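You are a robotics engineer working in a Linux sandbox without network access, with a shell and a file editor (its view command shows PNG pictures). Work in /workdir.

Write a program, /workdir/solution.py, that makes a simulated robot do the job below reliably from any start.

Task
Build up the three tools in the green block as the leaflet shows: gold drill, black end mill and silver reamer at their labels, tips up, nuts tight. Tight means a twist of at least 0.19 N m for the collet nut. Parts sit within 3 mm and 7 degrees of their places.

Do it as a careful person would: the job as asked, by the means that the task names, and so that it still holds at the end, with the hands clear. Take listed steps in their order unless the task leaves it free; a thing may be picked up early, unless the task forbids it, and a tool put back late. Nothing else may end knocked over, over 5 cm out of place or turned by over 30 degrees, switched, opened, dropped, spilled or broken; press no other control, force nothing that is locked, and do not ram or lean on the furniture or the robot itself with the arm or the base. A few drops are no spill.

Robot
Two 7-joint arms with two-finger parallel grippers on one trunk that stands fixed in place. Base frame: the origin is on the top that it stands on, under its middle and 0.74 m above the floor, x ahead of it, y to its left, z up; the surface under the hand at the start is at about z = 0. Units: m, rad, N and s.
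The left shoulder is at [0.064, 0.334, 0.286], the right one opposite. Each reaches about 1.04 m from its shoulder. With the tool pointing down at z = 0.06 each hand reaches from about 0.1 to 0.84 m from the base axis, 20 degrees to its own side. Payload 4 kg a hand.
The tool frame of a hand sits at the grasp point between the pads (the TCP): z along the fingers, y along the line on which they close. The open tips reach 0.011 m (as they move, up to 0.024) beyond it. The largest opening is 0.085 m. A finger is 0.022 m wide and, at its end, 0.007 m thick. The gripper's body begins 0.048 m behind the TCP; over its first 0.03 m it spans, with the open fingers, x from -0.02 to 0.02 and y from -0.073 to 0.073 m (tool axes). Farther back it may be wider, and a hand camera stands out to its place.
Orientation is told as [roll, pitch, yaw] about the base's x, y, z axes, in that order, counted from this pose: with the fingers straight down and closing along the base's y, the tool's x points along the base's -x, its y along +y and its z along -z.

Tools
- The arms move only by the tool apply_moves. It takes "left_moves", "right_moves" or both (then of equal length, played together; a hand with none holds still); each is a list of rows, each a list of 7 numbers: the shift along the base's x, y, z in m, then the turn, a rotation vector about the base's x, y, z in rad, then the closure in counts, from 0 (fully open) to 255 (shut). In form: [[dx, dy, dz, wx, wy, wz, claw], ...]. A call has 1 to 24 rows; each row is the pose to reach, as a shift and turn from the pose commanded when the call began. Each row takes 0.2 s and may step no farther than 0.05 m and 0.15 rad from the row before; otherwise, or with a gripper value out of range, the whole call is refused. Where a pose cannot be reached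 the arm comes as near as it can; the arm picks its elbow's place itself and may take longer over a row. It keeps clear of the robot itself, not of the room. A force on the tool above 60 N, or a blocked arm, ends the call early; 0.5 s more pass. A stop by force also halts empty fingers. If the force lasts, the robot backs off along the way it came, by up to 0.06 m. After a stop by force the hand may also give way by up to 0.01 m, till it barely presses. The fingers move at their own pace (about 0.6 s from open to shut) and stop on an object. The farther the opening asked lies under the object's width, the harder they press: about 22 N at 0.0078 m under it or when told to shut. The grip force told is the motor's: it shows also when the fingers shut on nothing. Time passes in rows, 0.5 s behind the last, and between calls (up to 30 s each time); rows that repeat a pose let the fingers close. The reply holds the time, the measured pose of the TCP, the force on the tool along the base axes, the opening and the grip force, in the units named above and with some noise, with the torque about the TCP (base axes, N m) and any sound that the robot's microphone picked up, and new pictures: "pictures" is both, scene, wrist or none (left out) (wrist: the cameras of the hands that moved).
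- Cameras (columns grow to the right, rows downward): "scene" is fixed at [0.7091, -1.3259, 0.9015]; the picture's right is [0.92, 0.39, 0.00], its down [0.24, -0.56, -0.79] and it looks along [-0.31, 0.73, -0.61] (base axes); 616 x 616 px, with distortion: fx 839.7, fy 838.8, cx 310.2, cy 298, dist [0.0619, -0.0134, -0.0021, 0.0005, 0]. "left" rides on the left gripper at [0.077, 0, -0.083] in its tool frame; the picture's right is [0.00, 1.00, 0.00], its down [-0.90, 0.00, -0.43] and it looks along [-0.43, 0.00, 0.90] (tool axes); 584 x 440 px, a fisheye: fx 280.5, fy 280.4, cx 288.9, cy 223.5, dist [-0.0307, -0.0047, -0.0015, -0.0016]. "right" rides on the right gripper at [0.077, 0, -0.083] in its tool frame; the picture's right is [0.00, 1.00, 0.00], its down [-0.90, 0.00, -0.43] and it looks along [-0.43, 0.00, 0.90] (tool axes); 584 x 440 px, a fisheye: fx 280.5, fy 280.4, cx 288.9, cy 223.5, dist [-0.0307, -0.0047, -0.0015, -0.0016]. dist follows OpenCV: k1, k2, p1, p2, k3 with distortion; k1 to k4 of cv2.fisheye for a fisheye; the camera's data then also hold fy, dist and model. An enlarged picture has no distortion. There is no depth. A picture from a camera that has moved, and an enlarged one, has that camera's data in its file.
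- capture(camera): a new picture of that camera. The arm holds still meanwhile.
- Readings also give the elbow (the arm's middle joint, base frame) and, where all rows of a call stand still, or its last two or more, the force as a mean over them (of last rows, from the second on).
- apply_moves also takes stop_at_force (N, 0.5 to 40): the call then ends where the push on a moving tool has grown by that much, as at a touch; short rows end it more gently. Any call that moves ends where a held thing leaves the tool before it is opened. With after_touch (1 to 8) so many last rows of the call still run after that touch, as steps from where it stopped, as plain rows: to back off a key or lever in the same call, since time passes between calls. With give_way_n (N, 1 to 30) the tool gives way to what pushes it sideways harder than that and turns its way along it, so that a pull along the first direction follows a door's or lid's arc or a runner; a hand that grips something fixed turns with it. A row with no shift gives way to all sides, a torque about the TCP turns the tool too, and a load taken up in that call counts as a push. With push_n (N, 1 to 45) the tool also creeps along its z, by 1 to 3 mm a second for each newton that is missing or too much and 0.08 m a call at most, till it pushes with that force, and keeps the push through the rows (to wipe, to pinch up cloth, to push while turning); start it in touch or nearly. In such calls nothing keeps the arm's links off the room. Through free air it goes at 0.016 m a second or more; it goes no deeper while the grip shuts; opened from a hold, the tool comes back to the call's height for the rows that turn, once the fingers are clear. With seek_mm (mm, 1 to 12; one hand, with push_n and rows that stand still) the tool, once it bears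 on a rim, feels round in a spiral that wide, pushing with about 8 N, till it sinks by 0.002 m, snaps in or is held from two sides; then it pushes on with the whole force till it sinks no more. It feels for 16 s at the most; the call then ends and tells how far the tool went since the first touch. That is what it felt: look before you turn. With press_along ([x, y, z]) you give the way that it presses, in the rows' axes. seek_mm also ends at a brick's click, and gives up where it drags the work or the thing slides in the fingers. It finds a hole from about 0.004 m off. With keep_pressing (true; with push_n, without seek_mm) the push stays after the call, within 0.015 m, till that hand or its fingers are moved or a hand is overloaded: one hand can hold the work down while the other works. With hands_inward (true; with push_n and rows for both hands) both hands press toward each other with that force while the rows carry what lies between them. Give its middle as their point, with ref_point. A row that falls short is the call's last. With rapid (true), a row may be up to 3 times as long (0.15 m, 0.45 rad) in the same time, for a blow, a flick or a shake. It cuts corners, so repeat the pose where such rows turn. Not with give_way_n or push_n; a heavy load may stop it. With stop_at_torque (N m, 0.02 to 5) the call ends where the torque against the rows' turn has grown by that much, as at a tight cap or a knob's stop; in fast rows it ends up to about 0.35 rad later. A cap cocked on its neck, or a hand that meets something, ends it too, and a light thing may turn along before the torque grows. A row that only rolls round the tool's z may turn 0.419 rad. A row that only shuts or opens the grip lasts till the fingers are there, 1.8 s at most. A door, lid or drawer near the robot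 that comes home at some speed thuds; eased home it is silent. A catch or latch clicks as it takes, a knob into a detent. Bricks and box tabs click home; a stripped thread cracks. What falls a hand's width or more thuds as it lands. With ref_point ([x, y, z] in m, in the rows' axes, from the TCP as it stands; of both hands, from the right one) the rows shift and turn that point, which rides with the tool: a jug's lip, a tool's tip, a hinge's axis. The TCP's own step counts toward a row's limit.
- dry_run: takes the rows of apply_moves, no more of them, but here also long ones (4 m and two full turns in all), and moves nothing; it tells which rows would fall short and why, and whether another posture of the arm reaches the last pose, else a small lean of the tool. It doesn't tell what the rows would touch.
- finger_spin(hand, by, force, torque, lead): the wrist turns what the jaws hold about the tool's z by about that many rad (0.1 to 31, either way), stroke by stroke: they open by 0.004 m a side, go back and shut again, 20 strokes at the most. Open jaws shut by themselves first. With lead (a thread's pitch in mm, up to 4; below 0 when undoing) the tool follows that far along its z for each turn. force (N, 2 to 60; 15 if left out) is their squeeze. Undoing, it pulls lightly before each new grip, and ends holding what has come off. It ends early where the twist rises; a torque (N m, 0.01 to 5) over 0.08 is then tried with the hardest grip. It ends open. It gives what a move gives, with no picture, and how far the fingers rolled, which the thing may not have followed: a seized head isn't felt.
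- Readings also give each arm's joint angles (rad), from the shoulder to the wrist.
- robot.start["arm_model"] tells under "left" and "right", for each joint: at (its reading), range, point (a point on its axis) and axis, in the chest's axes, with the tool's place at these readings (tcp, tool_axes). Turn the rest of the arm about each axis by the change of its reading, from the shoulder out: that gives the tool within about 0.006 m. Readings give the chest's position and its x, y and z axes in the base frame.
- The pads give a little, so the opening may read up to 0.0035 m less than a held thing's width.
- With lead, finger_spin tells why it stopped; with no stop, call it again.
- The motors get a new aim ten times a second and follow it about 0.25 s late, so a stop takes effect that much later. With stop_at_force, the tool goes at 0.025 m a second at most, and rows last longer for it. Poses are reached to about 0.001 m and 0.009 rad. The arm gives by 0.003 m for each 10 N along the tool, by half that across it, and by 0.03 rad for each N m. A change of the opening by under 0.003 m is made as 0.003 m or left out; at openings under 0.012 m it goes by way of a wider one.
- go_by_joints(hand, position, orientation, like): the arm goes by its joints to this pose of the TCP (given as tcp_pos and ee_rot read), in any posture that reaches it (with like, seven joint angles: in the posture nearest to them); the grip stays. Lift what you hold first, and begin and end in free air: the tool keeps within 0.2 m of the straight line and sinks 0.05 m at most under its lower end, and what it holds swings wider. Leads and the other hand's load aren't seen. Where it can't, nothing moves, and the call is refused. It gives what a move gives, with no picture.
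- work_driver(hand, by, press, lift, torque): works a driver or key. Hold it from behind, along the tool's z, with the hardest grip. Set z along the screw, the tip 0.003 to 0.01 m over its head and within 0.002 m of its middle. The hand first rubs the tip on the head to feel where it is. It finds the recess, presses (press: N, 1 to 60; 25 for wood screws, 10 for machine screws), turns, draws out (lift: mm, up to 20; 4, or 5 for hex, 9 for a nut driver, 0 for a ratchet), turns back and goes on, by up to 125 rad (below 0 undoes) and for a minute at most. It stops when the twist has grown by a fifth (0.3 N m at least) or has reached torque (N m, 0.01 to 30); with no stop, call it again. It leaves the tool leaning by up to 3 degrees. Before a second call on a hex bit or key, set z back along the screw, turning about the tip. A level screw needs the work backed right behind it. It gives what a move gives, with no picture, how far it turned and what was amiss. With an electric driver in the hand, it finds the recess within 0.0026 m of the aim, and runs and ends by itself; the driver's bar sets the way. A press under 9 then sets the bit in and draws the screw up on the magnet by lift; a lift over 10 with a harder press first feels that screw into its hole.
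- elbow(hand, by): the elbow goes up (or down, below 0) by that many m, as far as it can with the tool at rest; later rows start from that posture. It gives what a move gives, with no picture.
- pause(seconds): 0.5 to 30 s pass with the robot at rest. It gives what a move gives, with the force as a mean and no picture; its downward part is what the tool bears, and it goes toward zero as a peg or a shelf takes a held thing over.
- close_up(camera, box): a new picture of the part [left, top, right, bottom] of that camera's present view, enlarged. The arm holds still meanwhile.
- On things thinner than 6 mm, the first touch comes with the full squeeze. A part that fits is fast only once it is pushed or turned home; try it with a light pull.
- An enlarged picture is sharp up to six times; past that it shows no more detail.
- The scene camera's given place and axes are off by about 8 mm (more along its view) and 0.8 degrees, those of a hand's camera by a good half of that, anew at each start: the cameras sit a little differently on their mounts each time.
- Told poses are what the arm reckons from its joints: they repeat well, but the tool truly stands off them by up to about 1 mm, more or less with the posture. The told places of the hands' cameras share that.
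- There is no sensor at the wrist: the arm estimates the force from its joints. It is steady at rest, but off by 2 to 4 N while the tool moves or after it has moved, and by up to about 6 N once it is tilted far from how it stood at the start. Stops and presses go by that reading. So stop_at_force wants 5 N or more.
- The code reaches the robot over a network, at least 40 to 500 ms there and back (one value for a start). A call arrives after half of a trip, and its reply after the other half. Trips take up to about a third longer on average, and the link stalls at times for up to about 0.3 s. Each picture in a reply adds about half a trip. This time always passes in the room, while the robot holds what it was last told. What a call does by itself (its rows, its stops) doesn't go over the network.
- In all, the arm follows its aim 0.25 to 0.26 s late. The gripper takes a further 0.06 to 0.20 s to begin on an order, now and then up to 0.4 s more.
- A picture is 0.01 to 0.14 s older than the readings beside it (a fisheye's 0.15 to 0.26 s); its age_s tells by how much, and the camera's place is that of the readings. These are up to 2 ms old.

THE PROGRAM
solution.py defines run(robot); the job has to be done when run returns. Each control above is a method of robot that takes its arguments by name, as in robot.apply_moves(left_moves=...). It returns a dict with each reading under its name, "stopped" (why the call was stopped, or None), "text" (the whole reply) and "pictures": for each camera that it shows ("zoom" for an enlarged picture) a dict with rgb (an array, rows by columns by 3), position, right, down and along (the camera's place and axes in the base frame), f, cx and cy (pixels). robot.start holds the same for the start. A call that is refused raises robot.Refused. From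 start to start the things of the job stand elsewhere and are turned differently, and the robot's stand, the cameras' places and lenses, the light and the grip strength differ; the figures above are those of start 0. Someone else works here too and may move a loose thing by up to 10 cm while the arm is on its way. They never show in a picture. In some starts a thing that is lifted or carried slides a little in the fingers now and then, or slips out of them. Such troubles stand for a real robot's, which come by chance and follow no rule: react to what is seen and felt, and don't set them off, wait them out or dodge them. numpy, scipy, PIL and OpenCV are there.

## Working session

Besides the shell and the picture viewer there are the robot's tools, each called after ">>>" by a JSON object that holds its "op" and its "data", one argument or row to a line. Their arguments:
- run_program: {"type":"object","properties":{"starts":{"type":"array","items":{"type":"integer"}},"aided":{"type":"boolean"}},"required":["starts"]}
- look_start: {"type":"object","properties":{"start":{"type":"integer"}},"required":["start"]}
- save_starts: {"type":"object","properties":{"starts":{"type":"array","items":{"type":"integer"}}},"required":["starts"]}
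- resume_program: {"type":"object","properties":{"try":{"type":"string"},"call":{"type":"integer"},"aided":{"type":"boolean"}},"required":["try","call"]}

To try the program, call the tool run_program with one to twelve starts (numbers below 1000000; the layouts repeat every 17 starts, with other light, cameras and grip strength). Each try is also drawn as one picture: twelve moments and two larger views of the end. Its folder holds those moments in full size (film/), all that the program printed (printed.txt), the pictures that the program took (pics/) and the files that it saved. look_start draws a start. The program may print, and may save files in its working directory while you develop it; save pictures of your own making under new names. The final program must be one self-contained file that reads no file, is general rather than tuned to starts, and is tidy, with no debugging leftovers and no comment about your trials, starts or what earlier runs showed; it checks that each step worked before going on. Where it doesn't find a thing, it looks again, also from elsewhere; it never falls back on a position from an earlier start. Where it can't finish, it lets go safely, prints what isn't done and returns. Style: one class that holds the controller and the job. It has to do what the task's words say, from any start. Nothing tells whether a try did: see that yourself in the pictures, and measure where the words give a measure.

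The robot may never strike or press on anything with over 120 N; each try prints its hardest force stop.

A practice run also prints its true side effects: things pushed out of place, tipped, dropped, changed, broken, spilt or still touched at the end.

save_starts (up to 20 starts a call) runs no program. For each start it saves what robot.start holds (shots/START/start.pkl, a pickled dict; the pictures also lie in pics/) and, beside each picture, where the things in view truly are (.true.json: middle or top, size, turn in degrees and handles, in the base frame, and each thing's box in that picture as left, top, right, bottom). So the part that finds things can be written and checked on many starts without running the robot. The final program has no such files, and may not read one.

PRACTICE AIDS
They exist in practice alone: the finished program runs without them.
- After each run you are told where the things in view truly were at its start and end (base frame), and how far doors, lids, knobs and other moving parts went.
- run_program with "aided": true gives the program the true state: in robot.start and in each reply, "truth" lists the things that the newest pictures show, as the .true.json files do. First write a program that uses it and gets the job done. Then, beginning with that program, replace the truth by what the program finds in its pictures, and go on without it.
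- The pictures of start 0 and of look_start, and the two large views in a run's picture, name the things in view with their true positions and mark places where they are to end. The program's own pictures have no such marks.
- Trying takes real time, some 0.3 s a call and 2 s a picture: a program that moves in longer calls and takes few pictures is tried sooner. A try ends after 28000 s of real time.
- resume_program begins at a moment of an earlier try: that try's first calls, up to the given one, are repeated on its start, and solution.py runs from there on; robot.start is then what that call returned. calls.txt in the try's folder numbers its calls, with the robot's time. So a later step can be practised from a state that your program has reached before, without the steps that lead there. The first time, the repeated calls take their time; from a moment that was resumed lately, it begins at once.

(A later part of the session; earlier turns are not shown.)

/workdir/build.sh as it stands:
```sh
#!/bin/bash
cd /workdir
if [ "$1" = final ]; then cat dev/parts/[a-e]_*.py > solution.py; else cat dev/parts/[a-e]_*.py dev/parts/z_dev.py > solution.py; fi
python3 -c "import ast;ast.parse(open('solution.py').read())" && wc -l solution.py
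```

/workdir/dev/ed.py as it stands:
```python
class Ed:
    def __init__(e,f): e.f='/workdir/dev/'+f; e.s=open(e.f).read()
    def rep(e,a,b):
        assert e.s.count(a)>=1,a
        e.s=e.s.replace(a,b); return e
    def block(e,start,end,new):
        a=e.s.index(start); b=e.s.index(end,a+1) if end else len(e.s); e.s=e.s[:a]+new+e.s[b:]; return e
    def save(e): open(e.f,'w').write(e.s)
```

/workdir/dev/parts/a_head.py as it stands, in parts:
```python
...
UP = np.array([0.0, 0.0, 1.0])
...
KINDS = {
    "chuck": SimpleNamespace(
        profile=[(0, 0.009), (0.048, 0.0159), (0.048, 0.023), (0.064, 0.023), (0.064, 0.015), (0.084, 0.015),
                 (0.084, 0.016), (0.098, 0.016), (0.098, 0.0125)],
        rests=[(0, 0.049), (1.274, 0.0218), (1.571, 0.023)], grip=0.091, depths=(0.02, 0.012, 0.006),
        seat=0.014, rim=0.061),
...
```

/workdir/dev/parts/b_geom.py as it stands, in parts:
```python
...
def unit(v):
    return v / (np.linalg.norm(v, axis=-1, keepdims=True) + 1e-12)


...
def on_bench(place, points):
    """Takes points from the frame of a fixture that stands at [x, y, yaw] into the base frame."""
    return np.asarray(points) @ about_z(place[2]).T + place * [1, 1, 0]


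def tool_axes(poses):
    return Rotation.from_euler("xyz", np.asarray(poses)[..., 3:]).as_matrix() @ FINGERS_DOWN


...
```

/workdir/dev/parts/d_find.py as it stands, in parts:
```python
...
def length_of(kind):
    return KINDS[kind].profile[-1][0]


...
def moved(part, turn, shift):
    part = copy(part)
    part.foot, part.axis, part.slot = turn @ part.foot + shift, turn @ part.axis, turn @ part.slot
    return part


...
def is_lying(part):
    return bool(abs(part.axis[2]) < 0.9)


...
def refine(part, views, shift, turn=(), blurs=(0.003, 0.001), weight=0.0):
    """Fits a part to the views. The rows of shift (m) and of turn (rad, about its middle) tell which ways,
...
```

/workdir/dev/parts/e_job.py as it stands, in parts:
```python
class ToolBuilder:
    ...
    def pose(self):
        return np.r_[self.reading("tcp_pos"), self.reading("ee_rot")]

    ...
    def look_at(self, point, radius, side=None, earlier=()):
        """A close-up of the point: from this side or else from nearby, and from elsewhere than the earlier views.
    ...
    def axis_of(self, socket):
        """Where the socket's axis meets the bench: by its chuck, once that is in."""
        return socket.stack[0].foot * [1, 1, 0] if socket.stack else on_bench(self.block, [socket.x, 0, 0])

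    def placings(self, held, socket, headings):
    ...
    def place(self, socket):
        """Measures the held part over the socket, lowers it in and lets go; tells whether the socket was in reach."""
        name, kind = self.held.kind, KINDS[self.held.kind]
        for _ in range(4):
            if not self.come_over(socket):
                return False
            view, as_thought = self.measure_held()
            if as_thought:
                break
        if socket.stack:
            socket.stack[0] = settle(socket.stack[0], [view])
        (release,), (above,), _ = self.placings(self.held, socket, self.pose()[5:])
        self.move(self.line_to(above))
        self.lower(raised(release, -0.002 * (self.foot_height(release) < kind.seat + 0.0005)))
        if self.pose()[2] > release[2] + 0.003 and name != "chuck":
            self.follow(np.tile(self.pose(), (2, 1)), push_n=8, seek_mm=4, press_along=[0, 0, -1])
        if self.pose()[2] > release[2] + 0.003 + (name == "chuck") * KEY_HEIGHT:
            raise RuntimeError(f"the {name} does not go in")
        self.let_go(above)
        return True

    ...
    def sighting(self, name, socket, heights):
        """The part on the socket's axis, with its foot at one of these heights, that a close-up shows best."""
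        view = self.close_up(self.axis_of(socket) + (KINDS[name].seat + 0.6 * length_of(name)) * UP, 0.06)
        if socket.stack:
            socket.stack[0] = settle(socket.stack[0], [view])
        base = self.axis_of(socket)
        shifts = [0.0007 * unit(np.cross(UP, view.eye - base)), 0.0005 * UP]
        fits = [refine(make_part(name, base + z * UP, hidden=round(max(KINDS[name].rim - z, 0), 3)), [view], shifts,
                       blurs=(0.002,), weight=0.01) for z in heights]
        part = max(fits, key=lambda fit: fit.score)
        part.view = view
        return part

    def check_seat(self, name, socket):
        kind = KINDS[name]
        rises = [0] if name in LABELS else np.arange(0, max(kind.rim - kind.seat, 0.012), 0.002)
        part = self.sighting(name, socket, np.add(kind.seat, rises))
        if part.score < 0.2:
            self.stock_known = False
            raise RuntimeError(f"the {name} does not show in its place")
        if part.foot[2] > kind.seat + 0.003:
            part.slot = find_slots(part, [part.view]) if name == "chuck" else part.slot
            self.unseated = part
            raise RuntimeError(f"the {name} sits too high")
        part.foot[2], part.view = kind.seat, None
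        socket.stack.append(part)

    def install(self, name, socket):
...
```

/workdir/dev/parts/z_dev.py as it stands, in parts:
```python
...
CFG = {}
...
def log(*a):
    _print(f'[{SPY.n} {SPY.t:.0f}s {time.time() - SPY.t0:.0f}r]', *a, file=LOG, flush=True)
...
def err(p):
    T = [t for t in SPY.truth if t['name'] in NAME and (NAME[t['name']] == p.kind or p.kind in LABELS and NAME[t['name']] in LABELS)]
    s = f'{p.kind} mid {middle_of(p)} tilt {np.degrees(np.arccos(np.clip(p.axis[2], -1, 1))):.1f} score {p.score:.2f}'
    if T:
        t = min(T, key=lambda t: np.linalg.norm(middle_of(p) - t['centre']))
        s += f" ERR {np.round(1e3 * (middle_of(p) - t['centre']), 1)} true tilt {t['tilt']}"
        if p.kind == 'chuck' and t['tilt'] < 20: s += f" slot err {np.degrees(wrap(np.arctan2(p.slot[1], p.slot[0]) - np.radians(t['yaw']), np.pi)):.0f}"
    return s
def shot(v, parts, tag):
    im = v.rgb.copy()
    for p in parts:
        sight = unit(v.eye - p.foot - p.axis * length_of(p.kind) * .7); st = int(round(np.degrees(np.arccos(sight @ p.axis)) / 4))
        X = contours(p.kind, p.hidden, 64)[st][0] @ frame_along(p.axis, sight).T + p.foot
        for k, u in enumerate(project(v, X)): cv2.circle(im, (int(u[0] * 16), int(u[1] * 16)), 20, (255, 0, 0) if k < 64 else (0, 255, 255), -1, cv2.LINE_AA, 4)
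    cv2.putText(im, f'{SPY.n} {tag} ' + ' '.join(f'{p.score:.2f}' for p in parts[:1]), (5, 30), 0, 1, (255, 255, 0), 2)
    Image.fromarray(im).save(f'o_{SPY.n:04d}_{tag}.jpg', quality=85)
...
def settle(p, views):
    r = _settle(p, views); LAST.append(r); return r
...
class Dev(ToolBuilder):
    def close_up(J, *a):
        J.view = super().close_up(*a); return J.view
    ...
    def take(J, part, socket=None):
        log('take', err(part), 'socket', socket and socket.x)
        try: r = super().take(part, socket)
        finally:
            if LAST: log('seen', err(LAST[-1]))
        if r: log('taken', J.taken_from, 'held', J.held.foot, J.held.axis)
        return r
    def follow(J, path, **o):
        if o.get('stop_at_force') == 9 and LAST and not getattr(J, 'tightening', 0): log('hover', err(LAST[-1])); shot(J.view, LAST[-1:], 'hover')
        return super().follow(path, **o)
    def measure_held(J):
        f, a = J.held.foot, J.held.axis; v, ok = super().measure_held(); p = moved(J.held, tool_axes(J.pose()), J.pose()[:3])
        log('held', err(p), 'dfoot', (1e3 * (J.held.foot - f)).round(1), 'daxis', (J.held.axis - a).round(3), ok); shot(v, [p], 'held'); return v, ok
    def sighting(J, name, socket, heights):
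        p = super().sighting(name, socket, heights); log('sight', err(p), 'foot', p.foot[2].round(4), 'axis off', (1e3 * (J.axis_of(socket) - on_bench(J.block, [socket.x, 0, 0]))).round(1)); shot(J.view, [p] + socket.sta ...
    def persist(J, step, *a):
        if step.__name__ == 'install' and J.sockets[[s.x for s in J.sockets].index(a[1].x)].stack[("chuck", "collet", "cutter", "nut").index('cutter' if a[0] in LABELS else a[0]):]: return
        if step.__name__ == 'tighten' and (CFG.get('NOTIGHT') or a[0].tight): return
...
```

View /tmp/m.png

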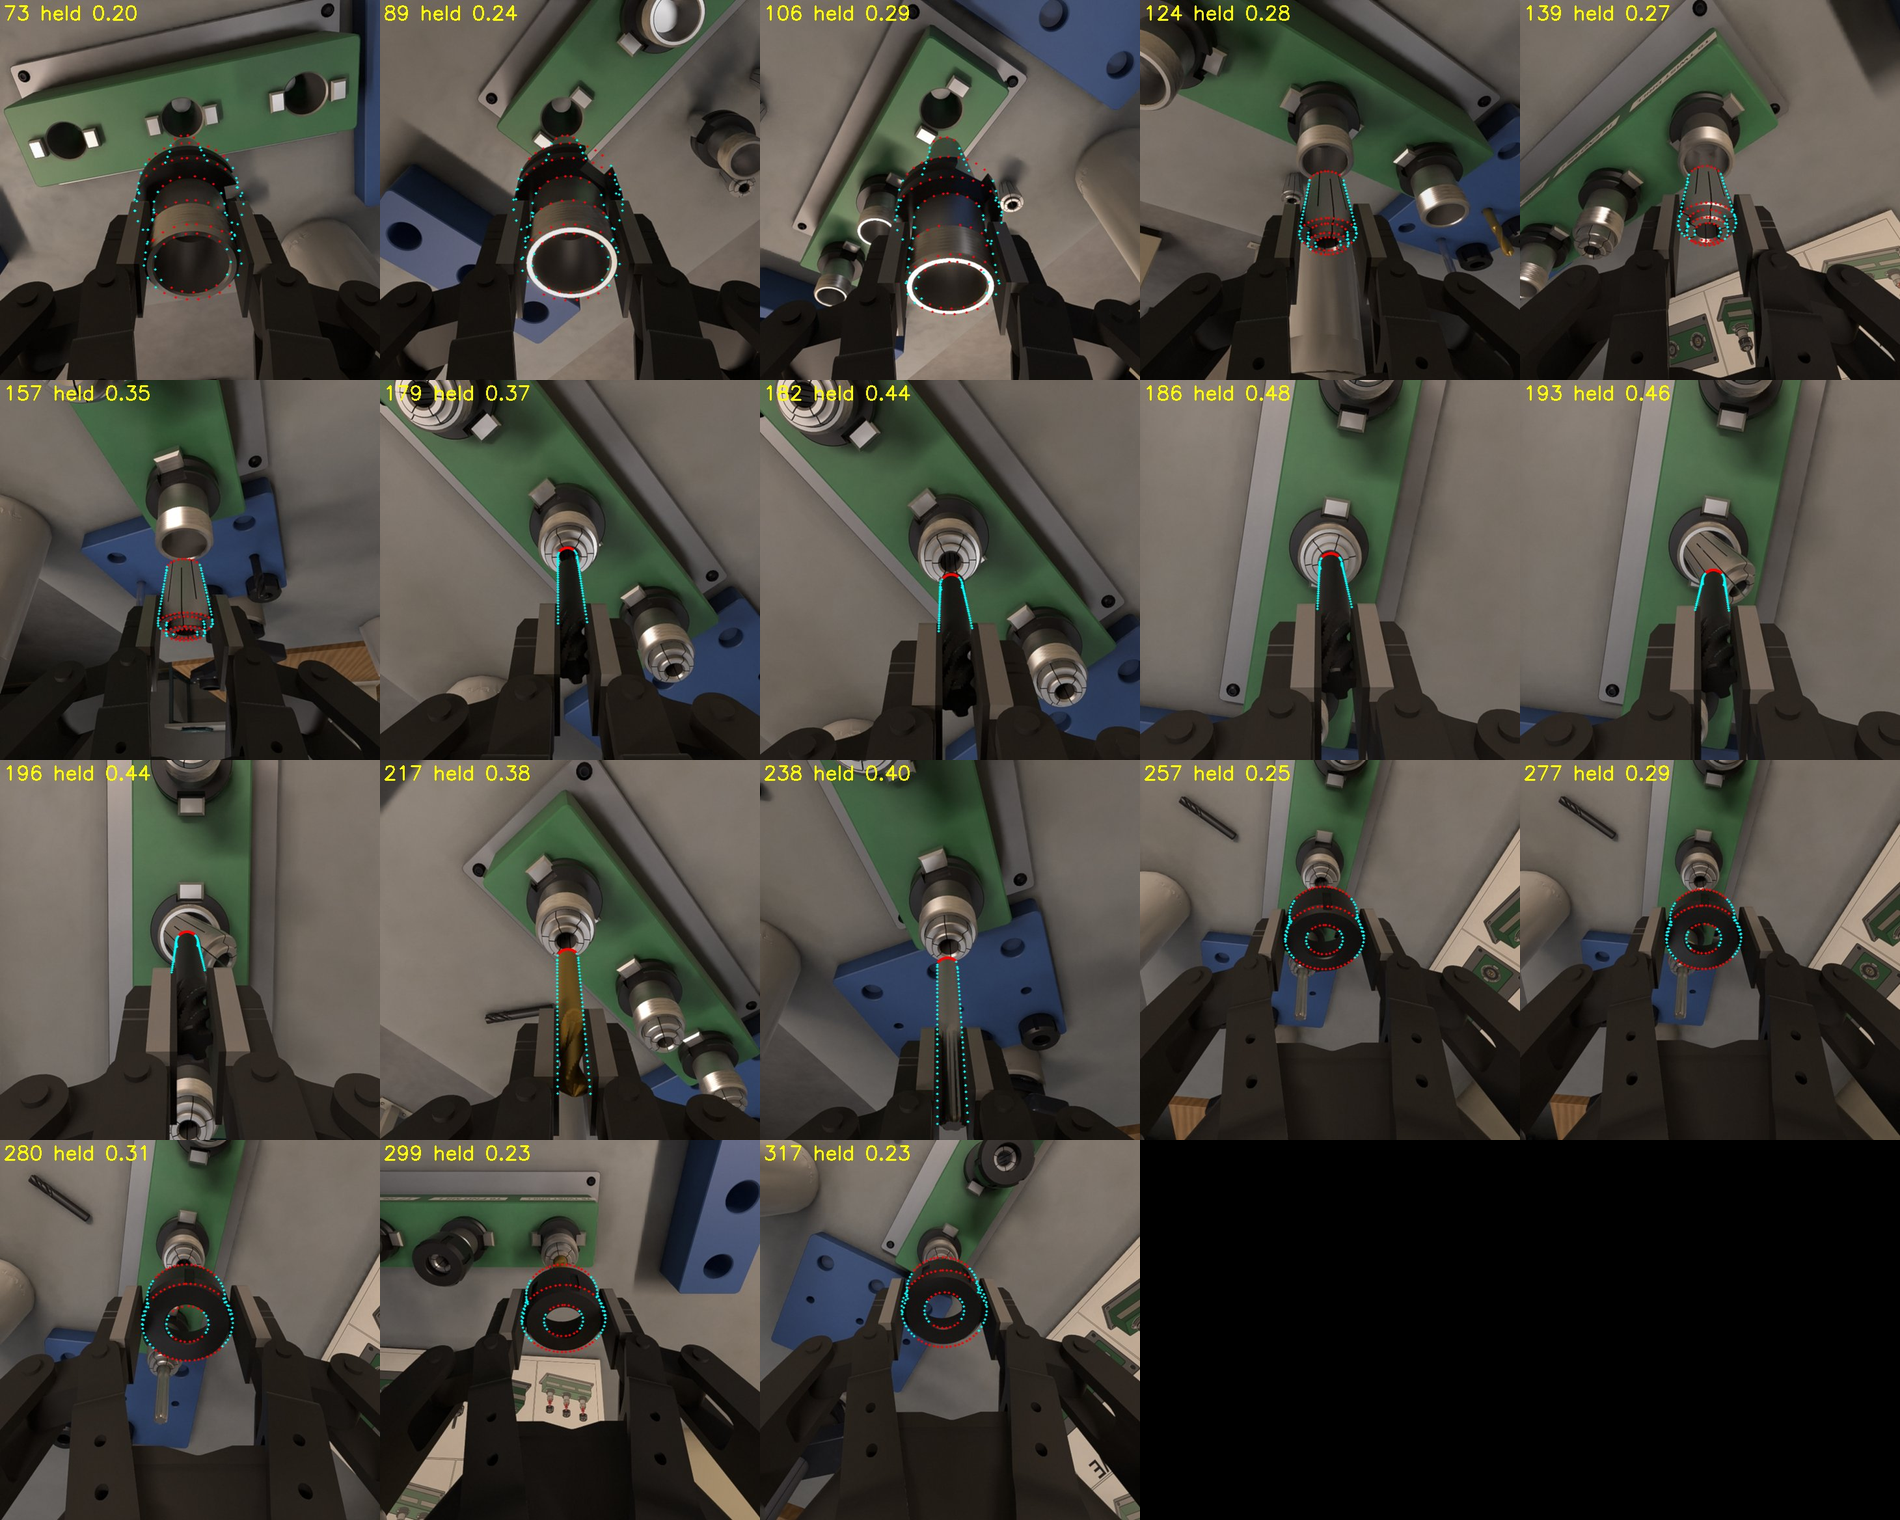

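View /tmp/m2.png

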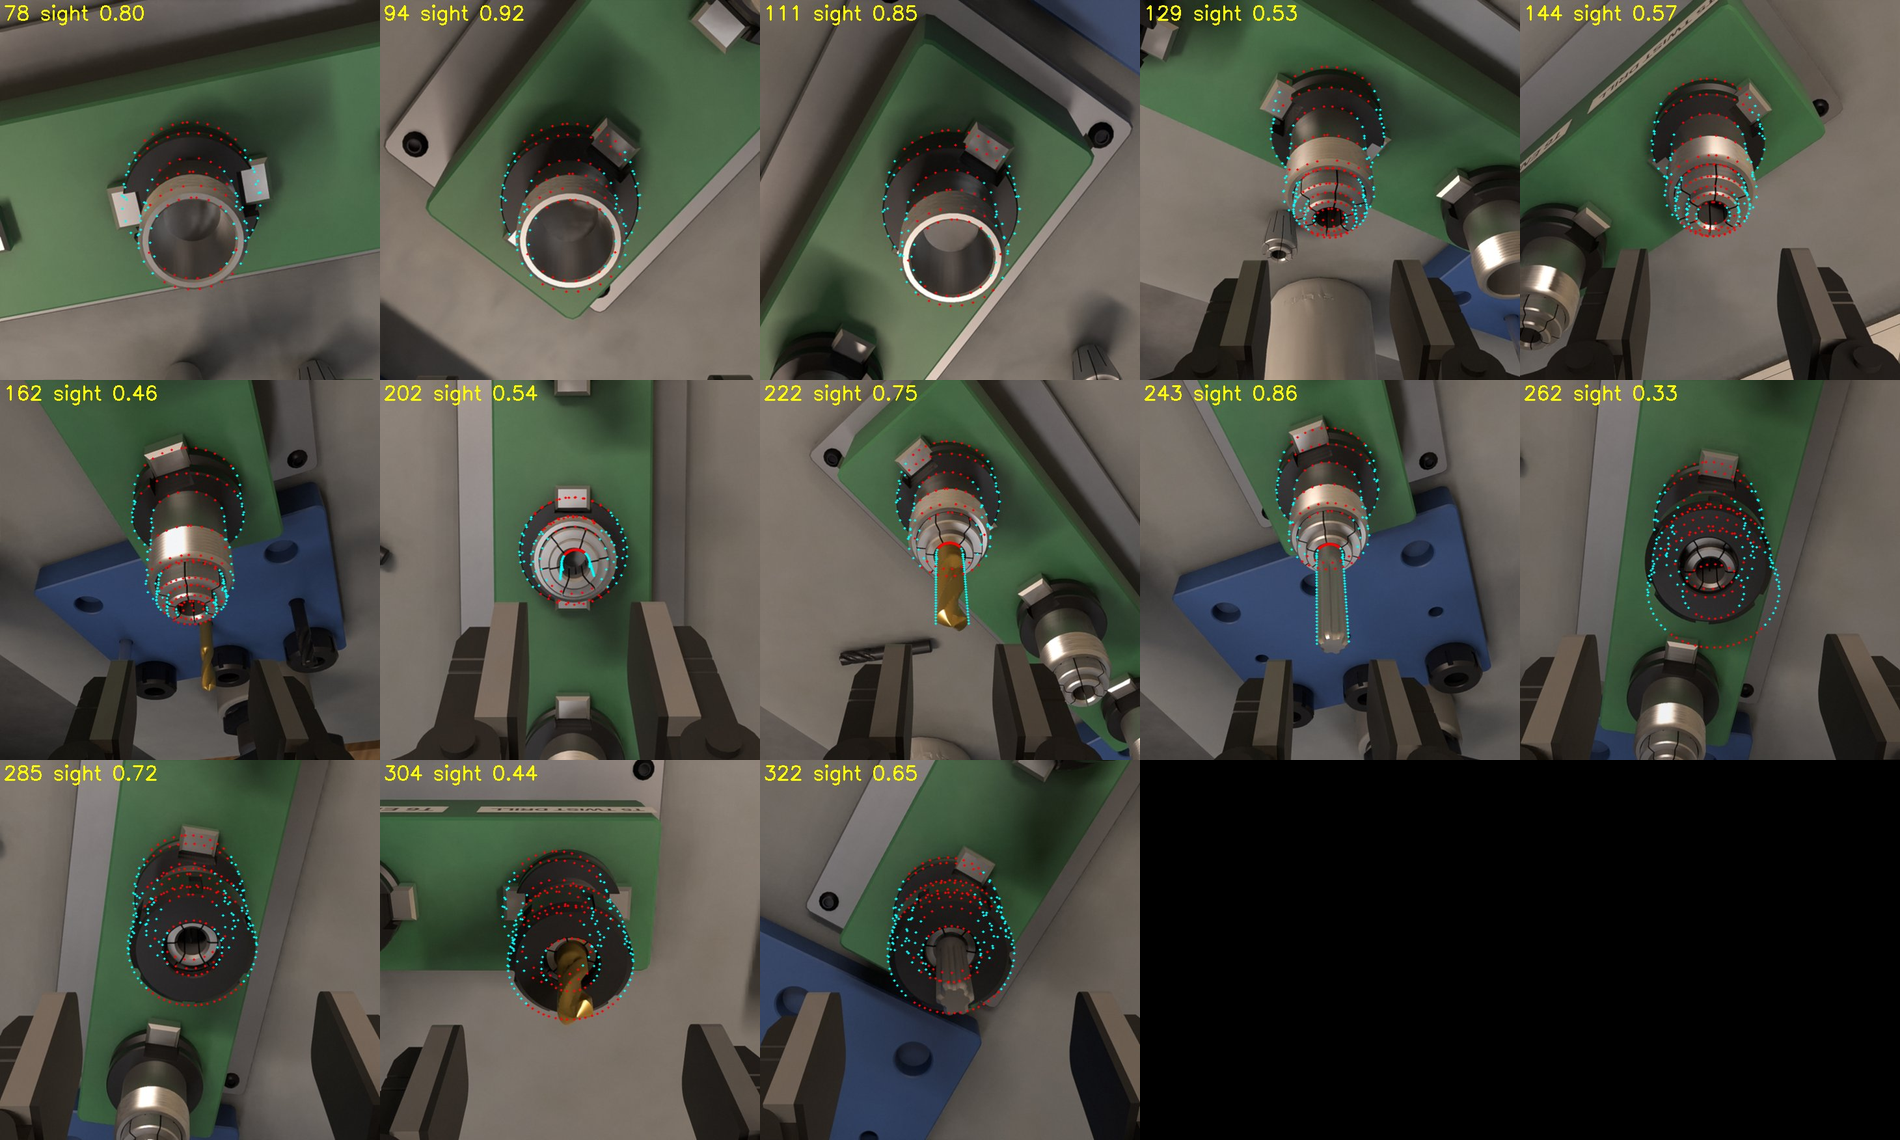

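```bash
cd /workdir/dev; python3 - <<'E'
from ed import Ed
e=Ed('parts/e_job.py')
e.rep('''        """Where the socket's axis meets the bench: by its chuck, once that is in."""
        return socket.stack[0].foot * [1, 1, 0] if socket.stack else on_bench(self.block, [socket.x, 0, 0])
''','''        """Where the socket's axis meets the bench: by the last part that was put in."""
        return socket.stack[-1].foot * [1, 1, 0] if socket.stack else on_bench(self.block, [socket.x, 0, 0])
''')
e.rep('''        if socket.stack:
            socket.stack[0] = settle(socket.stack[0], [view])
        (release,)''','''        if socket.stack and name != "nut":
            socket.stack[-1] = refine(socket.stack[-1], [view], 0.0007 * np.eye(3)[:2], weight=0.01)
        (release,)''')
e.rep('''        view = self.close_up(self.axis_of(socket) + (KINDS[name].seat + 0.6 * length_of(name)) * UP, 0.06)
        if socket.stack:
            socket.stack[0] = settle(socket.stack[0], [view])
        base = self.axis_of(socket)
''','''        base = self.axis_of(socket)
        point = base + (KINDS[name].seat + 0.6 * length_of(name)) * UP
        view = self.close_up(point, 0.06)
        if unit(view.eye - point)[2] > np.cos(0.3):
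            view = self.look_at(point, 0.06, earlier=[view]) or view
''')
e.rep('''        if part.foot[2] > kind.seat + 0.003:
''','''        if part.foot[2] > kind.seat + 0.004:
''')
e.rep('''        part.foot[2], part.view = kind.seat, None
        socket.stack.append(part)
''','''        part.foot[2] = kind.seat
        socket.stack.append(refine(part, [part.view], 0.0007 * np.eye(3)[:2], weight=0.01))
        socket.stack[-1].view = None
''')
e.save()
e=Ed('parts/z_dev.py')
e.block("    def measure_held(J):","    def sighting(",'''    def measure_held(J):
        old = J.held; f, a = old.foot, old.axis; v, ok = super().measure_held(); R = tool_axes(J.pose()); p = moved(J.held, R, J.pose()[:3])
        log('held', err(p), 'dfoot', (1e3 * (J.held.foot - f)).round(1), 'daxis', (J.held.axis - a).round(3), ok); shot(v, [p], 'held')
        log('dead', err(moved(old, R, J.pose()[:3])))
        if CFG.get('NOMEAS') and not J.was_lying: J.held = old; return v, True
        return v, ok
''')
e.rep("        log('take', err(part), 'socket', socket and socket.x)\n","        log('take', err(part), 'socket', socket and socket.x); J.was_lying = is_lying(part)\n")
e.rep("        if r: log('taken', J.taken_from, 'held', J.held.foot, J.held.axis)\n","        if r: log('taken', J.taken_from, 'held', J.held.foot, J.held.axis)\n        if r and CFG.get('NOMEAS') and not J.was_lying: J.measure_held()\n")
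e.rep("(1e3 * (J.axis_of(socket) - on_bench(J.block, [socket.x, 0, 0]))).round(1)); shot(J.view, [p] + socket.stack[:1], 'sight')","(1e3 * (J.axis_of(socket) - on_bench(J.block, [socket.x, 0, 0]))).round(1)); shot(J.view, [p], 'sight')")
e.save()
E
echo 'NOTIGHT=1; KEEP=1; NOMEAS=1' > cfg.py; cd ..; ./build.sh; rm -rf runs/019_start3 runs/022_*; df -h /workdir | tail -1
```

```text
1464 solution.py
/dev/vda        252G  2.5G   79G   4% /
```

>>> {"op": "run_program", "data": {
  "starts": [0,2,4,5,6,7,9,10],
  "aided": true
}}

```text
start 0: the program ran to its end; ended at 368 s after 83 calls; force stops 0; side effects: none; picture: runs/024_start0/film.png
truly, at the start (base frame, m): collet chuck middle [0.187, 0.009, 0.049], turned -23.0 degrees; collet middle [0.22, -0.332, 0.018], turned 100.0 degrees; twist drill middle [0.469, -0.522, 0.044], turned -34.0 degrees; collet chuck middle [0.318, -0.168, 0.049], turned -52.0 degrees; collet middle [0.626, -0.586, 0.018], turned 29.0 degrees; end mill middle [0.508, -0.462, 0.041], turned -34.0 degrees; collet chuck middle [0.108, -0.218, 0.049], turned -8.0 degrees; collet middle [0.337, -0.529, 0.018], turned -154.0 degrees; reamer middle [0.429, -0.582, 0.046], turned -34.0 degrees; collet nut middle [0.477, -0.614, 0.035], turned -34.0 degrees; collet nut middle [0.517, -0.554, 0.035], turned -34.0 degrees; collet nut middle [0.557, -0.494, 0.035], turned -34.0 degrees; leaflet middle [0.547, -0.086, 0.133], turned -35.0 degrees; collet stand middle [0.469, -0.522, 0.012], turned -34.0 degrees
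truly, at the end (base frame, m): collet chuck middle [0.187, 0.009, 0.049], turned -23.0 degrees; collet middle [0.22, -0.332, 0.018], turned 100.0 degrees; twist drill middle [0.469, -0.522, 0.044], turned -34.0 degrees; collet chuck middle [0.318, -0.168, 0.049], turned -52.0 degrees; collet middle [0.626, -0.586, 0.018], turned 29.0 degrees; end mill middle [0.508, -0.462, 0.041], turned -34.0 degrees; collet chuck middle [0.108, -0.218, 0.049], turned -8.0 degrees; collet middle [0.337, -0.529, 0.018], turned -154.0 degrees; reamer middle [0.429, -0.582, 0.046], turned -34.0 degrees; collet nut middle [0.477, -0.614, 0.035], turned -34.0 degrees; collet nut middle [0.517, -0.554, 0.035], turned -34.0 degrees; collet nut middle [0.557, -0.494, 0.035], turned -34.0 degrees; collet stand middle [0.469, -0.522, 0.012], turned -34.0 degrees; leaflet middle [0.547, -0.086, 0.133], turned -35.0 degrees
[59 111s] Once more: the chuck is out of reach.
[62 144s] Once more: the chuck is out of reach.
[65 177s] Once more: the chuck is out of reach.
[68 209s] Once more: the chuck is out of reach.
[71 241s] Once more: the chuck is out of reach.
[74 274s] Once more: the chuck is out of reach.
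[77 306s] Once more: the chuck is out of reach.
[80 338s] Stopped: the chuck is out of reach.
[80 338s] Not done for the mill: chuck, collet, cutter, nut, tightening.
[80 338s] Not done for the drill: chuck, collet, cutter, nut, tightening.
[80 338s] Not done for the reamer: chuck, collet, cutter, nut, tightening.
[83 368s] real 658 pics 30 MB 241

start 2: the program ran to its end; ended at 2844 s after 1242 calls; force stops 0; side effects: none; picture: runs/024_start2/film.png
truly, at the start (base frame, m): collet chuck middle [0.125, -0.266, 0.049], turned 144.0 degrees; collet middle [0.378, -0.224, 0.018], turned -83.0 degrees; twist drill middle [0.588, -0.529, 0.044], turned -25.0 degrees; collet chuck middle [0.236, -0.396, 0.049], turned -126.0 degrees; collet middle [0.498, -0.707, 0.018], turned -64.0 degrees; end mill middle [0.618, -0.464, 0.041], turned -25.0 degrees; collet chuck middle [0.251, -0.12, 0.049], turned -44.0 degrees; collet middle [0.367, -0.579, 0.018], turned 126.0 degrees; reamer middle [0.557, -0.594, 0.046], turned -25.0 degrees; collet nut middle [0.61, -0.619, 0.035], turned -25.0 degrees; collet nut middle [0.64, -0.553, 0.035], turned -25.0 degrees; collet nut middle [0.67, -0.488, 0.035], turned -25.0 degrees; leaflet middle [0.569, -0.112, 0.133], turned -38.0 degrees; collet stand middle [0.588, -0.529, 0.012], turned -25.0 degrees
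truly, at the end (base frame, m): collet chuck middle [0.125, -0.266, 0.049], turned 144.0 degrees; collet middle [0.378, -0.224, 0.018], turned -83.0 degrees; twist drill middle [0.588, -0.529, 0.044], turned -25.0 degrees; collet chuck middle [0.265, -0.238, 0.07], turned -73.0 degrees; collet middle [0.498, -0.707, 0.018], turned -64.0 degrees; end mill middle [0.618, -0.464, 0.041], turned -25.0 degrees; collet chuck middle [0.332, -0.304, 0.063], turned -45.0 degrees; collet middle [0.367, -0.579, 0.018], turned 126.0 degrees; reamer middle [0.557, -0.594, 0.046], turned -25.0 degrees; collet nut middle [0.61, -0.619, 0.035], turned -25.0 degrees; collet nut middle [0.64, -0.553, 0.035], turned -25.0 degrees; collet nut middle [0.67, -0.488, 0.035], turned -25.0 degrees; leaflet middle [0.569, -0.112, 0.133], turned -38.0 degrees; blue holder stand middle [0.106, -0.134, 0.028], turned -45.0 degrees
[93 159s] Once more: the chuck sits too high.
[111 187s] Once more: the chuck sits too high.
[120 198s] Once more: the chuck has slipped out of the fingers.
[371 776s] Once more: can't find: chuck.
[578 1257s] Once more: can't find: chuck.
[828 1835s] Once more: can't find: chuck.
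[1047 2308s] Once more: can't find: chuck.
[1240 2781s] Stopped: can't find: chuck.
[1240 2781s] Not done for the mill: collet, cutter, nut, tightening.
[1240 2781s] Not done for the drill: chuck, collet, cutter, nut, tightening.
[1240 2781s] Not done for the reamer: chuck, collet, cutter, nut, tightening.
[1242 2844s] real 4146 pics 381 MB 269

start 4: the program ran to its end; ended at 272 s after 138 calls; force stops 0; side effects: none; picture: runs/024_start4/film.png
truly, at the start (base frame, m): collet chuck middle [0.146, -0.354, 0.023], turned -45.0 degrees; collet middle [0.545, -0.407, 0.018], turned -83.0 degrees; twist drill middle [0.414, -0.587, 0.044], turned -49.0 degrees; collet chuck middle [0.187, -0.111, 0.049], turned -152.0 degrees; collet middle [0.174, -0.376, 0.018], turned 162.0 degrees; end mill middle [0.468, -0.539, 0.041], turned -49.0 degrees; collet chuck middle [0.366, -0.252, 0.049], turned 147.0 degrees; collet middle [0.223, -0.446, 0.018], turned -11.0 degrees; reamer middle [0.36, -0.635, 0.046], turned -49.0 degrees; collet nut middle [0.398, -0.678, 0.035], turned -49.0 degrees; collet nut middle [0.452, -0.63, 0.035], turned -49.0 degrees; collet nut middle [0.506, -0.583, 0.035], turned -49.0 degrees; leaflet middle [0.399, -0.008, 0.133], turned -37.0 degrees; collet stand middle [0.414, -0.587, 0.012], turned -49.0 degrees
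truly, at the end (base frame, m): collet chuck middle [0.146, -0.354, 0.023], turned -45.0 degrees; collet middle [0.545, -0.407, 0.018], turned -83.0 degrees; twist drill middle [0.414, -0.587, 0.044], turned -49.0 degrees; collet chuck middle [0.261, -0.304, 0.063], turned 135.0 degrees; collet middle [0.174, -0.377, 0.018], turned 166.0 degrees; end mill middle [0.468, -0.539, 0.041], turned -49.0 degrees; collet chuck middle [0.194, -0.237, 0.063], turned -45.0 degrees; collet middle [0.223, -0.446, 0.018], turned -11.0 degrees; reamer middle [0.36, -0.635, 0.046], turned -49.0 degrees; collet nut middle [0.398, -0.678, 0.035], turned -49.0 degrees; collet nut middle [0.452, -0.63, 0.035], turned -49.0 degrees; collet nut middle [0.506, -0.583, 0.035], turned -49.0 degrees; leaflet middle [0.399, -0.008, 0.133], turned -37.0 degrees; blue holder stand middle [0.035, -0.134, 0.028], turned -45.0 degrees; collet stand middle [0.414, -0.587, 0.012], turned -49.0 degrees
[97 201s] Once more: the chuck sits too high.
[126 250s] Once more: there is no room to put the collet down.
[127 251s] Once more: there is no room to put the collet down.
[128 252s] Once more: there is no room to put the collet down.
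[129 253s] Once more: there is no room to put the collet down.
[130 254s] Once more: there is no room to put the collet down.
[131 255s] Once more: there is no room to put the collet down.
[132 256s] Once more: there is no room to put the collet down.
[133 257s] Stopped: there is no room to put the collet down.
[133 257s] Not done for the mill: collet, cutter, nut, tightening.
[133 257s] Not done for the drill: collet, cutter, nut, tightening.
[133 257s] Not done for the reamer: chuck, collet, cutter, nut, tightening.
[138 272s] real 394 pics 44 MB 255

start 5: the program ran to its end; ended at 652 s after 297 calls; force stops 0; side effects: none; picture: runs/024_start5/film.png
truly, at the start (base frame, m): collet chuck middle [0.195, -0.097, 0.049], turned 126.0 degrees; collet middle [0.41, -0.232, 0.018], turned 123.0 degrees; twist drill middle [0.534, -0.463, 0.044], turned -62.0 degrees; collet chuck middle [0.252, -0.426, 0.049], turned -8.0 degrees; collet middle [0.32, -0.157, 0.011], turned 175.0 degrees; end mill middle [0.598, -0.429, 0.041], turned -62.0 degrees; collet chuck middle [0.374, -0.178, 0.049], turned -47.0 degrees; collet middle [0.335, -0.384, 0.026], turned -20.0 degrees; reamer middle [0.47, -0.497, 0.046], turned -62.0 degrees; collet nut middle [0.497, -0.548, 0.035], turned -62.0 degrees; collet nut middle [0.561, -0.514, 0.035], turned -62.0 degrees; collet nut middle [0.625, -0.481, 0.035], turned -62.0 degrees; leaflet middle [0.439, 0.003, 0.133], turned -47.0 degrees; collet stand middle [0.534, -0.463, 0.012], turned -62.0 degrees
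truly, at the end (base frame, m): collet chuck middle [0.297, -0.268, 0.063], turned 135.0 degrees; collet middle [0.297, -0.268, 0.106], turned 126.0 degrees; twist drill middle [0.23, -0.201, 0.126], turned -11.0 degrees; collet chuck middle [0.23, -0.202, 0.063], turned 135.0 degrees; collet middle [0.364, -0.335, 0.106], turned 120.0 degrees; end mill middle [0.297, -0.268, 0.123], turned -41.0 degrees; collet chuck middle [0.364, -0.336, 0.063], turned -45.0 degrees; collet middle [0.23, -0.201, 0.106], turned 30.0 degrees; reamer middle [0.364, -0.335, 0.128], turned -40.0 degrees; collet nut middle [0.23, -0.202, 0.119], turned 0.0 degrees; collet nut middle [0.364, -0.336, 0.119], turned -40.0 degrees; collet nut middle [0.297, -0.268, 0.119], turned -30.0 degrees; leaflet middle [0.439, 0.003, 0.133], turned -47.0 degrees; collet stand middle [0.534, -0.463, 0.012], turned -62.0 degrees; blue holder stand middle [0.071, -0.099, 0.028], turned -45.0 degrees
[167 389s] Once more: the collet could not be taken as it lay.
[295 648s] The three tools are built and their nuts are tight.
[297 652s] real 953 pics 86 MB 241

start 6: the program ran to its end; ended at 480 s after 243 calls; force stops 0; side effects: none; picture: runs/024_start6/film.png
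truly, at the start (base frame, m): collet chuck middle [0.156, -0.362, 0.049], turned 4.0 degrees; collet middle [0.233, -0.346, 0.018], turned 28.0 degrees; twist drill middle [0.566, -0.472, 0.044], turned -32.0 degrees; collet chuck middle [0.236, -0.067, 0.049], turned 59.0 degrees; collet middle [0.429, -0.359, 0.018], turned 69.0 degrees; end mill middle [0.605, -0.411, 0.041], turned -32.0 degrees; collet chuck middle [0.112, 0.04, 0.049], turned 134.0 degrees; collet middle [0.418, -0.657, 0.018], turned 155.0 degrees; reamer middle [0.528, -0.532, 0.046], turned -32.0 degrees; collet nut middle [0.577, -0.563, 0.035], turned -32.0 degrees; collet nut middle [0.615, -0.503, 0.035], turned -32.0 degrees; collet nut middle [0.654, -0.442, 0.035], turned -32.0 degrees; leaflet middle [0.451, -0.065, 0.133], turned -49.0 degrees; collet stand middle [0.566, -0.472, 0.012], turned -32.0 degrees
truly, at the end (base frame, m): collet chuck middle [0.23, -0.201, 0.063], turned 136.0 degrees; collet middle [0.233, -0.346, 0.018], turned 28.0 degrees; twist drill middle [0.566, -0.472, 0.044], turned -32.0 degrees; collet chuck middle [0.364, -0.336, 0.063], turned 135.0 degrees; collet middle [0.429, -0.359, 0.018], turned 69.0 degrees; end mill middle [0.605, -0.411, 0.041], turned -32.0 degrees; collet chuck middle [0.297, -0.269, 0.063], turned 135.0 degrees; collet middle [0.418, -0.657, 0.018], turned 155.0 degrees; reamer middle [0.528, -0.532, 0.046], turned -32.0 degrees; collet nut middle [0.577, -0.563, 0.035], turned -32.0 degrees; collet nut middle [0.615, -0.503, 0.035], turned -32.0 degrees; collet nut middle [0.654, -0.442, 0.035], turned -32.0 degrees; leaflet middle [0.475, -0.05, 0.133], turned -52.0 degrees; collet stand middle [0.566, -0.472, 0.012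], turned -32.0 degrees; blue holder stand middle [0.071, -0.099, 0.028], turned -45.0 degrees
[69 131s] Once more: the chuck has slipped out of the fingers.
[150 298s] Once more: the chuck sits too high.
[186 373s] Once more: the chuck sits too high.
[202 397s] Once more: the chuck does not go in.
[208 408s] Once more: the chuck does not go in.
[214 418s] Once more: the chuck does not go in.
[220 429s] Once more: the chuck does not go in.
[226 440s] Once more: the chuck does not go in.
[232 450s] Once more: the chuck does not go in.
[238 461s] Stopped: the chuck does not go in.
[238 461s] Not done for the mill: collet, cutter, nut, tightening.
[238 461s] Not done for the drill: collet, cutter, nut, tightening.
[238 461s] Not done for the reamer: chuck, collet, cutter, nut, tightening.
[243 480s] real 677 pics 77 MB 261

start 7: the program ran to its end; ended at 378 s after 98 calls; force stops 0; side effects: none; picture: runs/024_start7/film.png
truly, at the start (base frame, m): collet chuck middle [0.588, 0.358, 0.049], turned -116.0 degrees; collet middle [-0.103, 0.163, 0.018], turned 155.0 degrees; twist drill middle [0.097, 0.129, 0.044], turned -139.0 degrees; collet chuck middle [0.216, 0.348, 0.049], turned 157.0 degrees; collet middle [0.173, 0.042, 0.018], turned -145.0 degrees; end mill middle [0.144, 0.075, 0.041], turned -139.0 degrees; collet chuck middle [0.252, 0.427, 0.049], turned 12.0 degrees; collet middle [0.183, -0.015, 0.018], turned -28.0 degrees; reamer middle [0.049, 0.183, 0.046], turned -139.0 degrees; collet nut middle [0.006, 0.145, 0.035], turned -139.0 degrees; collet nut middle [0.053, 0.091, 0.035], turned -139.0 degrees; collet nut middle [0.101, 0.037, 0.035], turned -139.0 degrees; leaflet middle [0.457, 0.035, 0.133], turned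 -136.0 degrees; blue holder stand middle [0.466, 0.495, 0.028], turned -135.0 degrees; collet stand middle [0.097, 0.129, 0.012], turned -139.0 degrees
truly, at the end (base frame, m): collet chuck middle [0.588, 0.358, 0.049], turned -116.0 degrees; collet middle [-0.103, 0.163, 0.018], turned 155.0 degrees; twist drill middle [0.097, 0.129, 0.044], turned -139.0 degrees; collet chuck middle [0.216, 0.348, 0.049], turned 157.0 degrees; collet middle [0.173, 0.042, 0.018], turned -145.0 degrees; end mill middle [0.144, 0.075, 0.041], turned -139.0 degrees; collet chuck middle [0.252, 0.427, 0.049], turned 12.0 degrees; collet middle [0.183, -0.015, 0.018], turned -28.0 degrees; reamer middle [0.049, 0.183, 0.046], turned -139.0 degrees; collet nut middle [0.006, 0.145, 0.035], turned -139.0 degrees; collet nut middle [0.053, 0.091, 0.035], turned -139.0 degrees; collet nut middle [0.101, 0.037, 0.035], turned -139.0 degrees; leaflet middle [0.457, 0.035, 0.133], turned -136.0 degrees; collet stand middle [0.097, 0.129, 0.012], turned -139.0 degrees
[82 122s] Once more: the chuck is out of reach.
[84 154s] Once more: the chuck is out of reach.
[86 187s] Once more: the chuck is out of reach.
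[88 220s] Once more: the chuck is out of reach.
[90 251s] Once more: the chuck is out of reach.
[92 284s] Once more: the chuck is out of reach.
[94 315s] Once more: the chuck is out of reach.
[96 347s] Stopped: the chuck is out of reach.
[96 347s] Not done for the mill: chuck, collet, cutter, nut, tightening.
[96 347s] Not done for the drill: chuck, collet, cutter, nut, tightening.
[96 347s] Not done for the reamer: chuck, collet, cutter, nut, tightening.
[98 378s] real 690 pics 32 MB 239

start 9: the program ran to its end; ended at 501 s after 269 calls; force stops 0; side effects: none; picture: runs/024_start9/film.png
truly, at the start (base frame, m): collet chuck middle [0.159, -0.327, 0.049], turned -35.0 degrees; collet middle [0.661, -0.517, 0.018], turned -113.0 degrees; twist drill middle [0.502, -0.412, 0.044], turned -44.0 degrees; collet chuck middle [0.242, -0.063, 0.022], turned 85.0 degrees; collet middle [0.36, -0.562, 0.018], turned 131.0 degrees; end mill middle [0.551, -0.36, 0.041], turned -44.0 degrees; collet chuck middle [0.404, -0.21, 0.022], turned -23.0 degrees; collet middle [0.24, -0.327, 0.018], turned -88.0 degrees; reamer middle [0.452, -0.464, 0.046], turned -44.0 degrees; collet nut middle [0.494, -0.504, 0.035], turned -44.0 degrees; collet nut middle [0.544, -0.452, 0.035], turned -44.0 degrees; collet nut middle [0.593, -0.4, 0.035], turned -44.0 degrees; leaflet middle [0.461, 0.01, 0.133], turned -50.0 degrees; collet stand middle [0.502, -0.412, 0.012], turned -44.0 degrees
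truly, at the end (base frame, m): collet chuck middle [0.297, -0.269, 0.063], turned -44.0 degrees; collet middle [0.661, -0.517, 0.018], turned -113.0 degrees; twist drill middle [0.502, -0.412, 0.044], turned -44.0 degrees; collet chuck middle [0.364, -0.336, 0.063], turned -45.0 degrees; collet middle [0.297, -0.269, 0.106], turned -178.0 degrees; end mill middle [0.551, -0.36, 0.041], turned -44.0 degrees; collet chuck middle [0.23, -0.202, 0.063], turned 135.0 degrees; collet middle [0.229, -0.202, 0.106], turned -57.0 degrees; reamer middle [0.452, -0.464, 0.046], turned -44.0 degrees; collet nut middle [0.494, -0.504, 0.035], turned -44.0 degrees; collet nut middle [0.544, -0.452, 0.035], turned -44.0 degrees; collet nut middle [0.593, -0.4, 0.035], turned -44.0 degrees; blue holder stand middle [0.115, -0.126, 0.028], turned -12.0 degrees; leaflet middle [0.461, 0.01, 0.133], turned -50.0 degrees; collet stand middle [0.502, -0.412, 0.012], turned -44.0 degrees
[101 189s] Once more: the chuck has slipped out of the fingers.
[188 372s] Once more: the chuck could not be taken as it lay.
[245 473s] Once more: the collet is out of reach.
[248 477s] Once more: the collet is out of reach.
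[251 481s] Once more: the collet is out of reach.
[254 484s] Once more: the collet is out of reach.
[257 488s] Once more: the collet is out of reach.
[260 491s] Once more: the collet is out of reach.
[263 495s] Once more: the collet is out of reach.
[266 498s] Stopped: the collet is out of reach.
[266 498s] Not done for the mill: cutter, nut, tightening.
[266 498s] Not done for the drill: cutter, nut, tightening.
[266 498s] Not done for the reamer: collet, cutter, nut, tightening.
[269 501s] real 762 pics 80 MB 269

start 10: the program ran to its end; ended at 904 s after 443 calls; force stops 0; side effects: none; picture: runs/024_start10/film.png
truly, at the start (base frame, m): collet chuck middle [0.154, -0.308, 0.049], turned 34.0 degrees; collet middle [0.274, -0.355, 0.018], turned -62.0 degrees; twist drill middle [0.494, -0.468, 0.044], turned -72.0 degrees; collet chuck middle [0.111, -0.181, 0.022], turned -5.0 degrees; collet middle [0.402, -0.204, 0.018], turned -26.0 degrees; end mill middle [0.563, -0.445, 0.041], turned -72.0 degrees; collet chuck middle [0.326, -0.123, 0.049], turned -19.0 degrees; collet middle [0.442, -0.677, 0.018], turned 174.0 degrees; reamer middle [0.426, -0.491, 0.046], turned -72.0 degrees; collet nut middle [0.444, -0.546, 0.035], turned -72.0 degrees; collet nut middle [0.513, -0.523, 0.035], turned -72.0 degrees; collet nut middle [0.581, -0.5, 0.035], turned -72.0 degrees; leaflet middle [0.566, -0.093, 0.133], turned -53.0 degrees; collet stand middle [0.494, -0.468, 0.012], turned -72.0 degrees
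truly, at the end (base frame, m): collet chuck middle [0.23, -0.202, 0.063], turned 135.0 degrees; collet middle [0.444, -0.413, 0.035], turned -103.0 degrees; twist drill middle [0.23, -0.202, 0.126], turned -20.0 degrees; collet chuck middle [0.364, -0.336, 0.063], turned -45.0 degrees; collet middle [0.23, -0.202, 0.106], turned -14.0 degrees; end mill middle [0.297, -0.269, 0.123], turned -40.0 degrees; collet chuck middle [0.297, -0.269, 0.063], turned -45.0 degrees; collet middle [0.297, -0.269, 0.106], turned -129.0 degrees; reamer middle [0.381, -0.506, 0.021], turned -68.0 degrees; collet nut middle [0.444, -0.546, 0.035], turned -72.0 degrees; collet nut middle [0.513, -0.523, 0.035], turned -72.0 degrees; collet nut middle [0.581, -0.5, 0.035], turned -72.0 degrees; collet stand middle [0.494, -0.468, 0.012], turned -72.0 degrees; leaflet middle [0.566, -0.093, 0.133], turned -53.0 degrees
[120 224s] Once more: the fingers did not get hold of the chuck.
[126 231s] Once more: the chuck is no longer where it was.
[197 389s] Once more: the chuck could not be taken as it lay.
[203 399s] Once more: the chuck is no longer where it was.
[315 617s] Once more: the collet does not go in.
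[389 760s] Once more: the reamer does not go in.
[396 782s] Once more: the reamer does not go in.
[403 799s] Once more: the reamer does not go in.
[410 814s] Once more: the reamer does not go in.
[417 829s] Once more: the reamer does not go in.
[424 849s] Once more: the reamer does not go in.
[431 876s] Once more: the reamer does not go in.
[438 890s] Stopped: the reamer does not go in.
[438 890s] Not done for the mill: nut, tightening.
[438 890s] Not done for the drill: nut, tightening.
[438 890s] Not done for the reamer: cutter, nut, tightening.
[443 904s] real 1431 pics 116 MB 263
```

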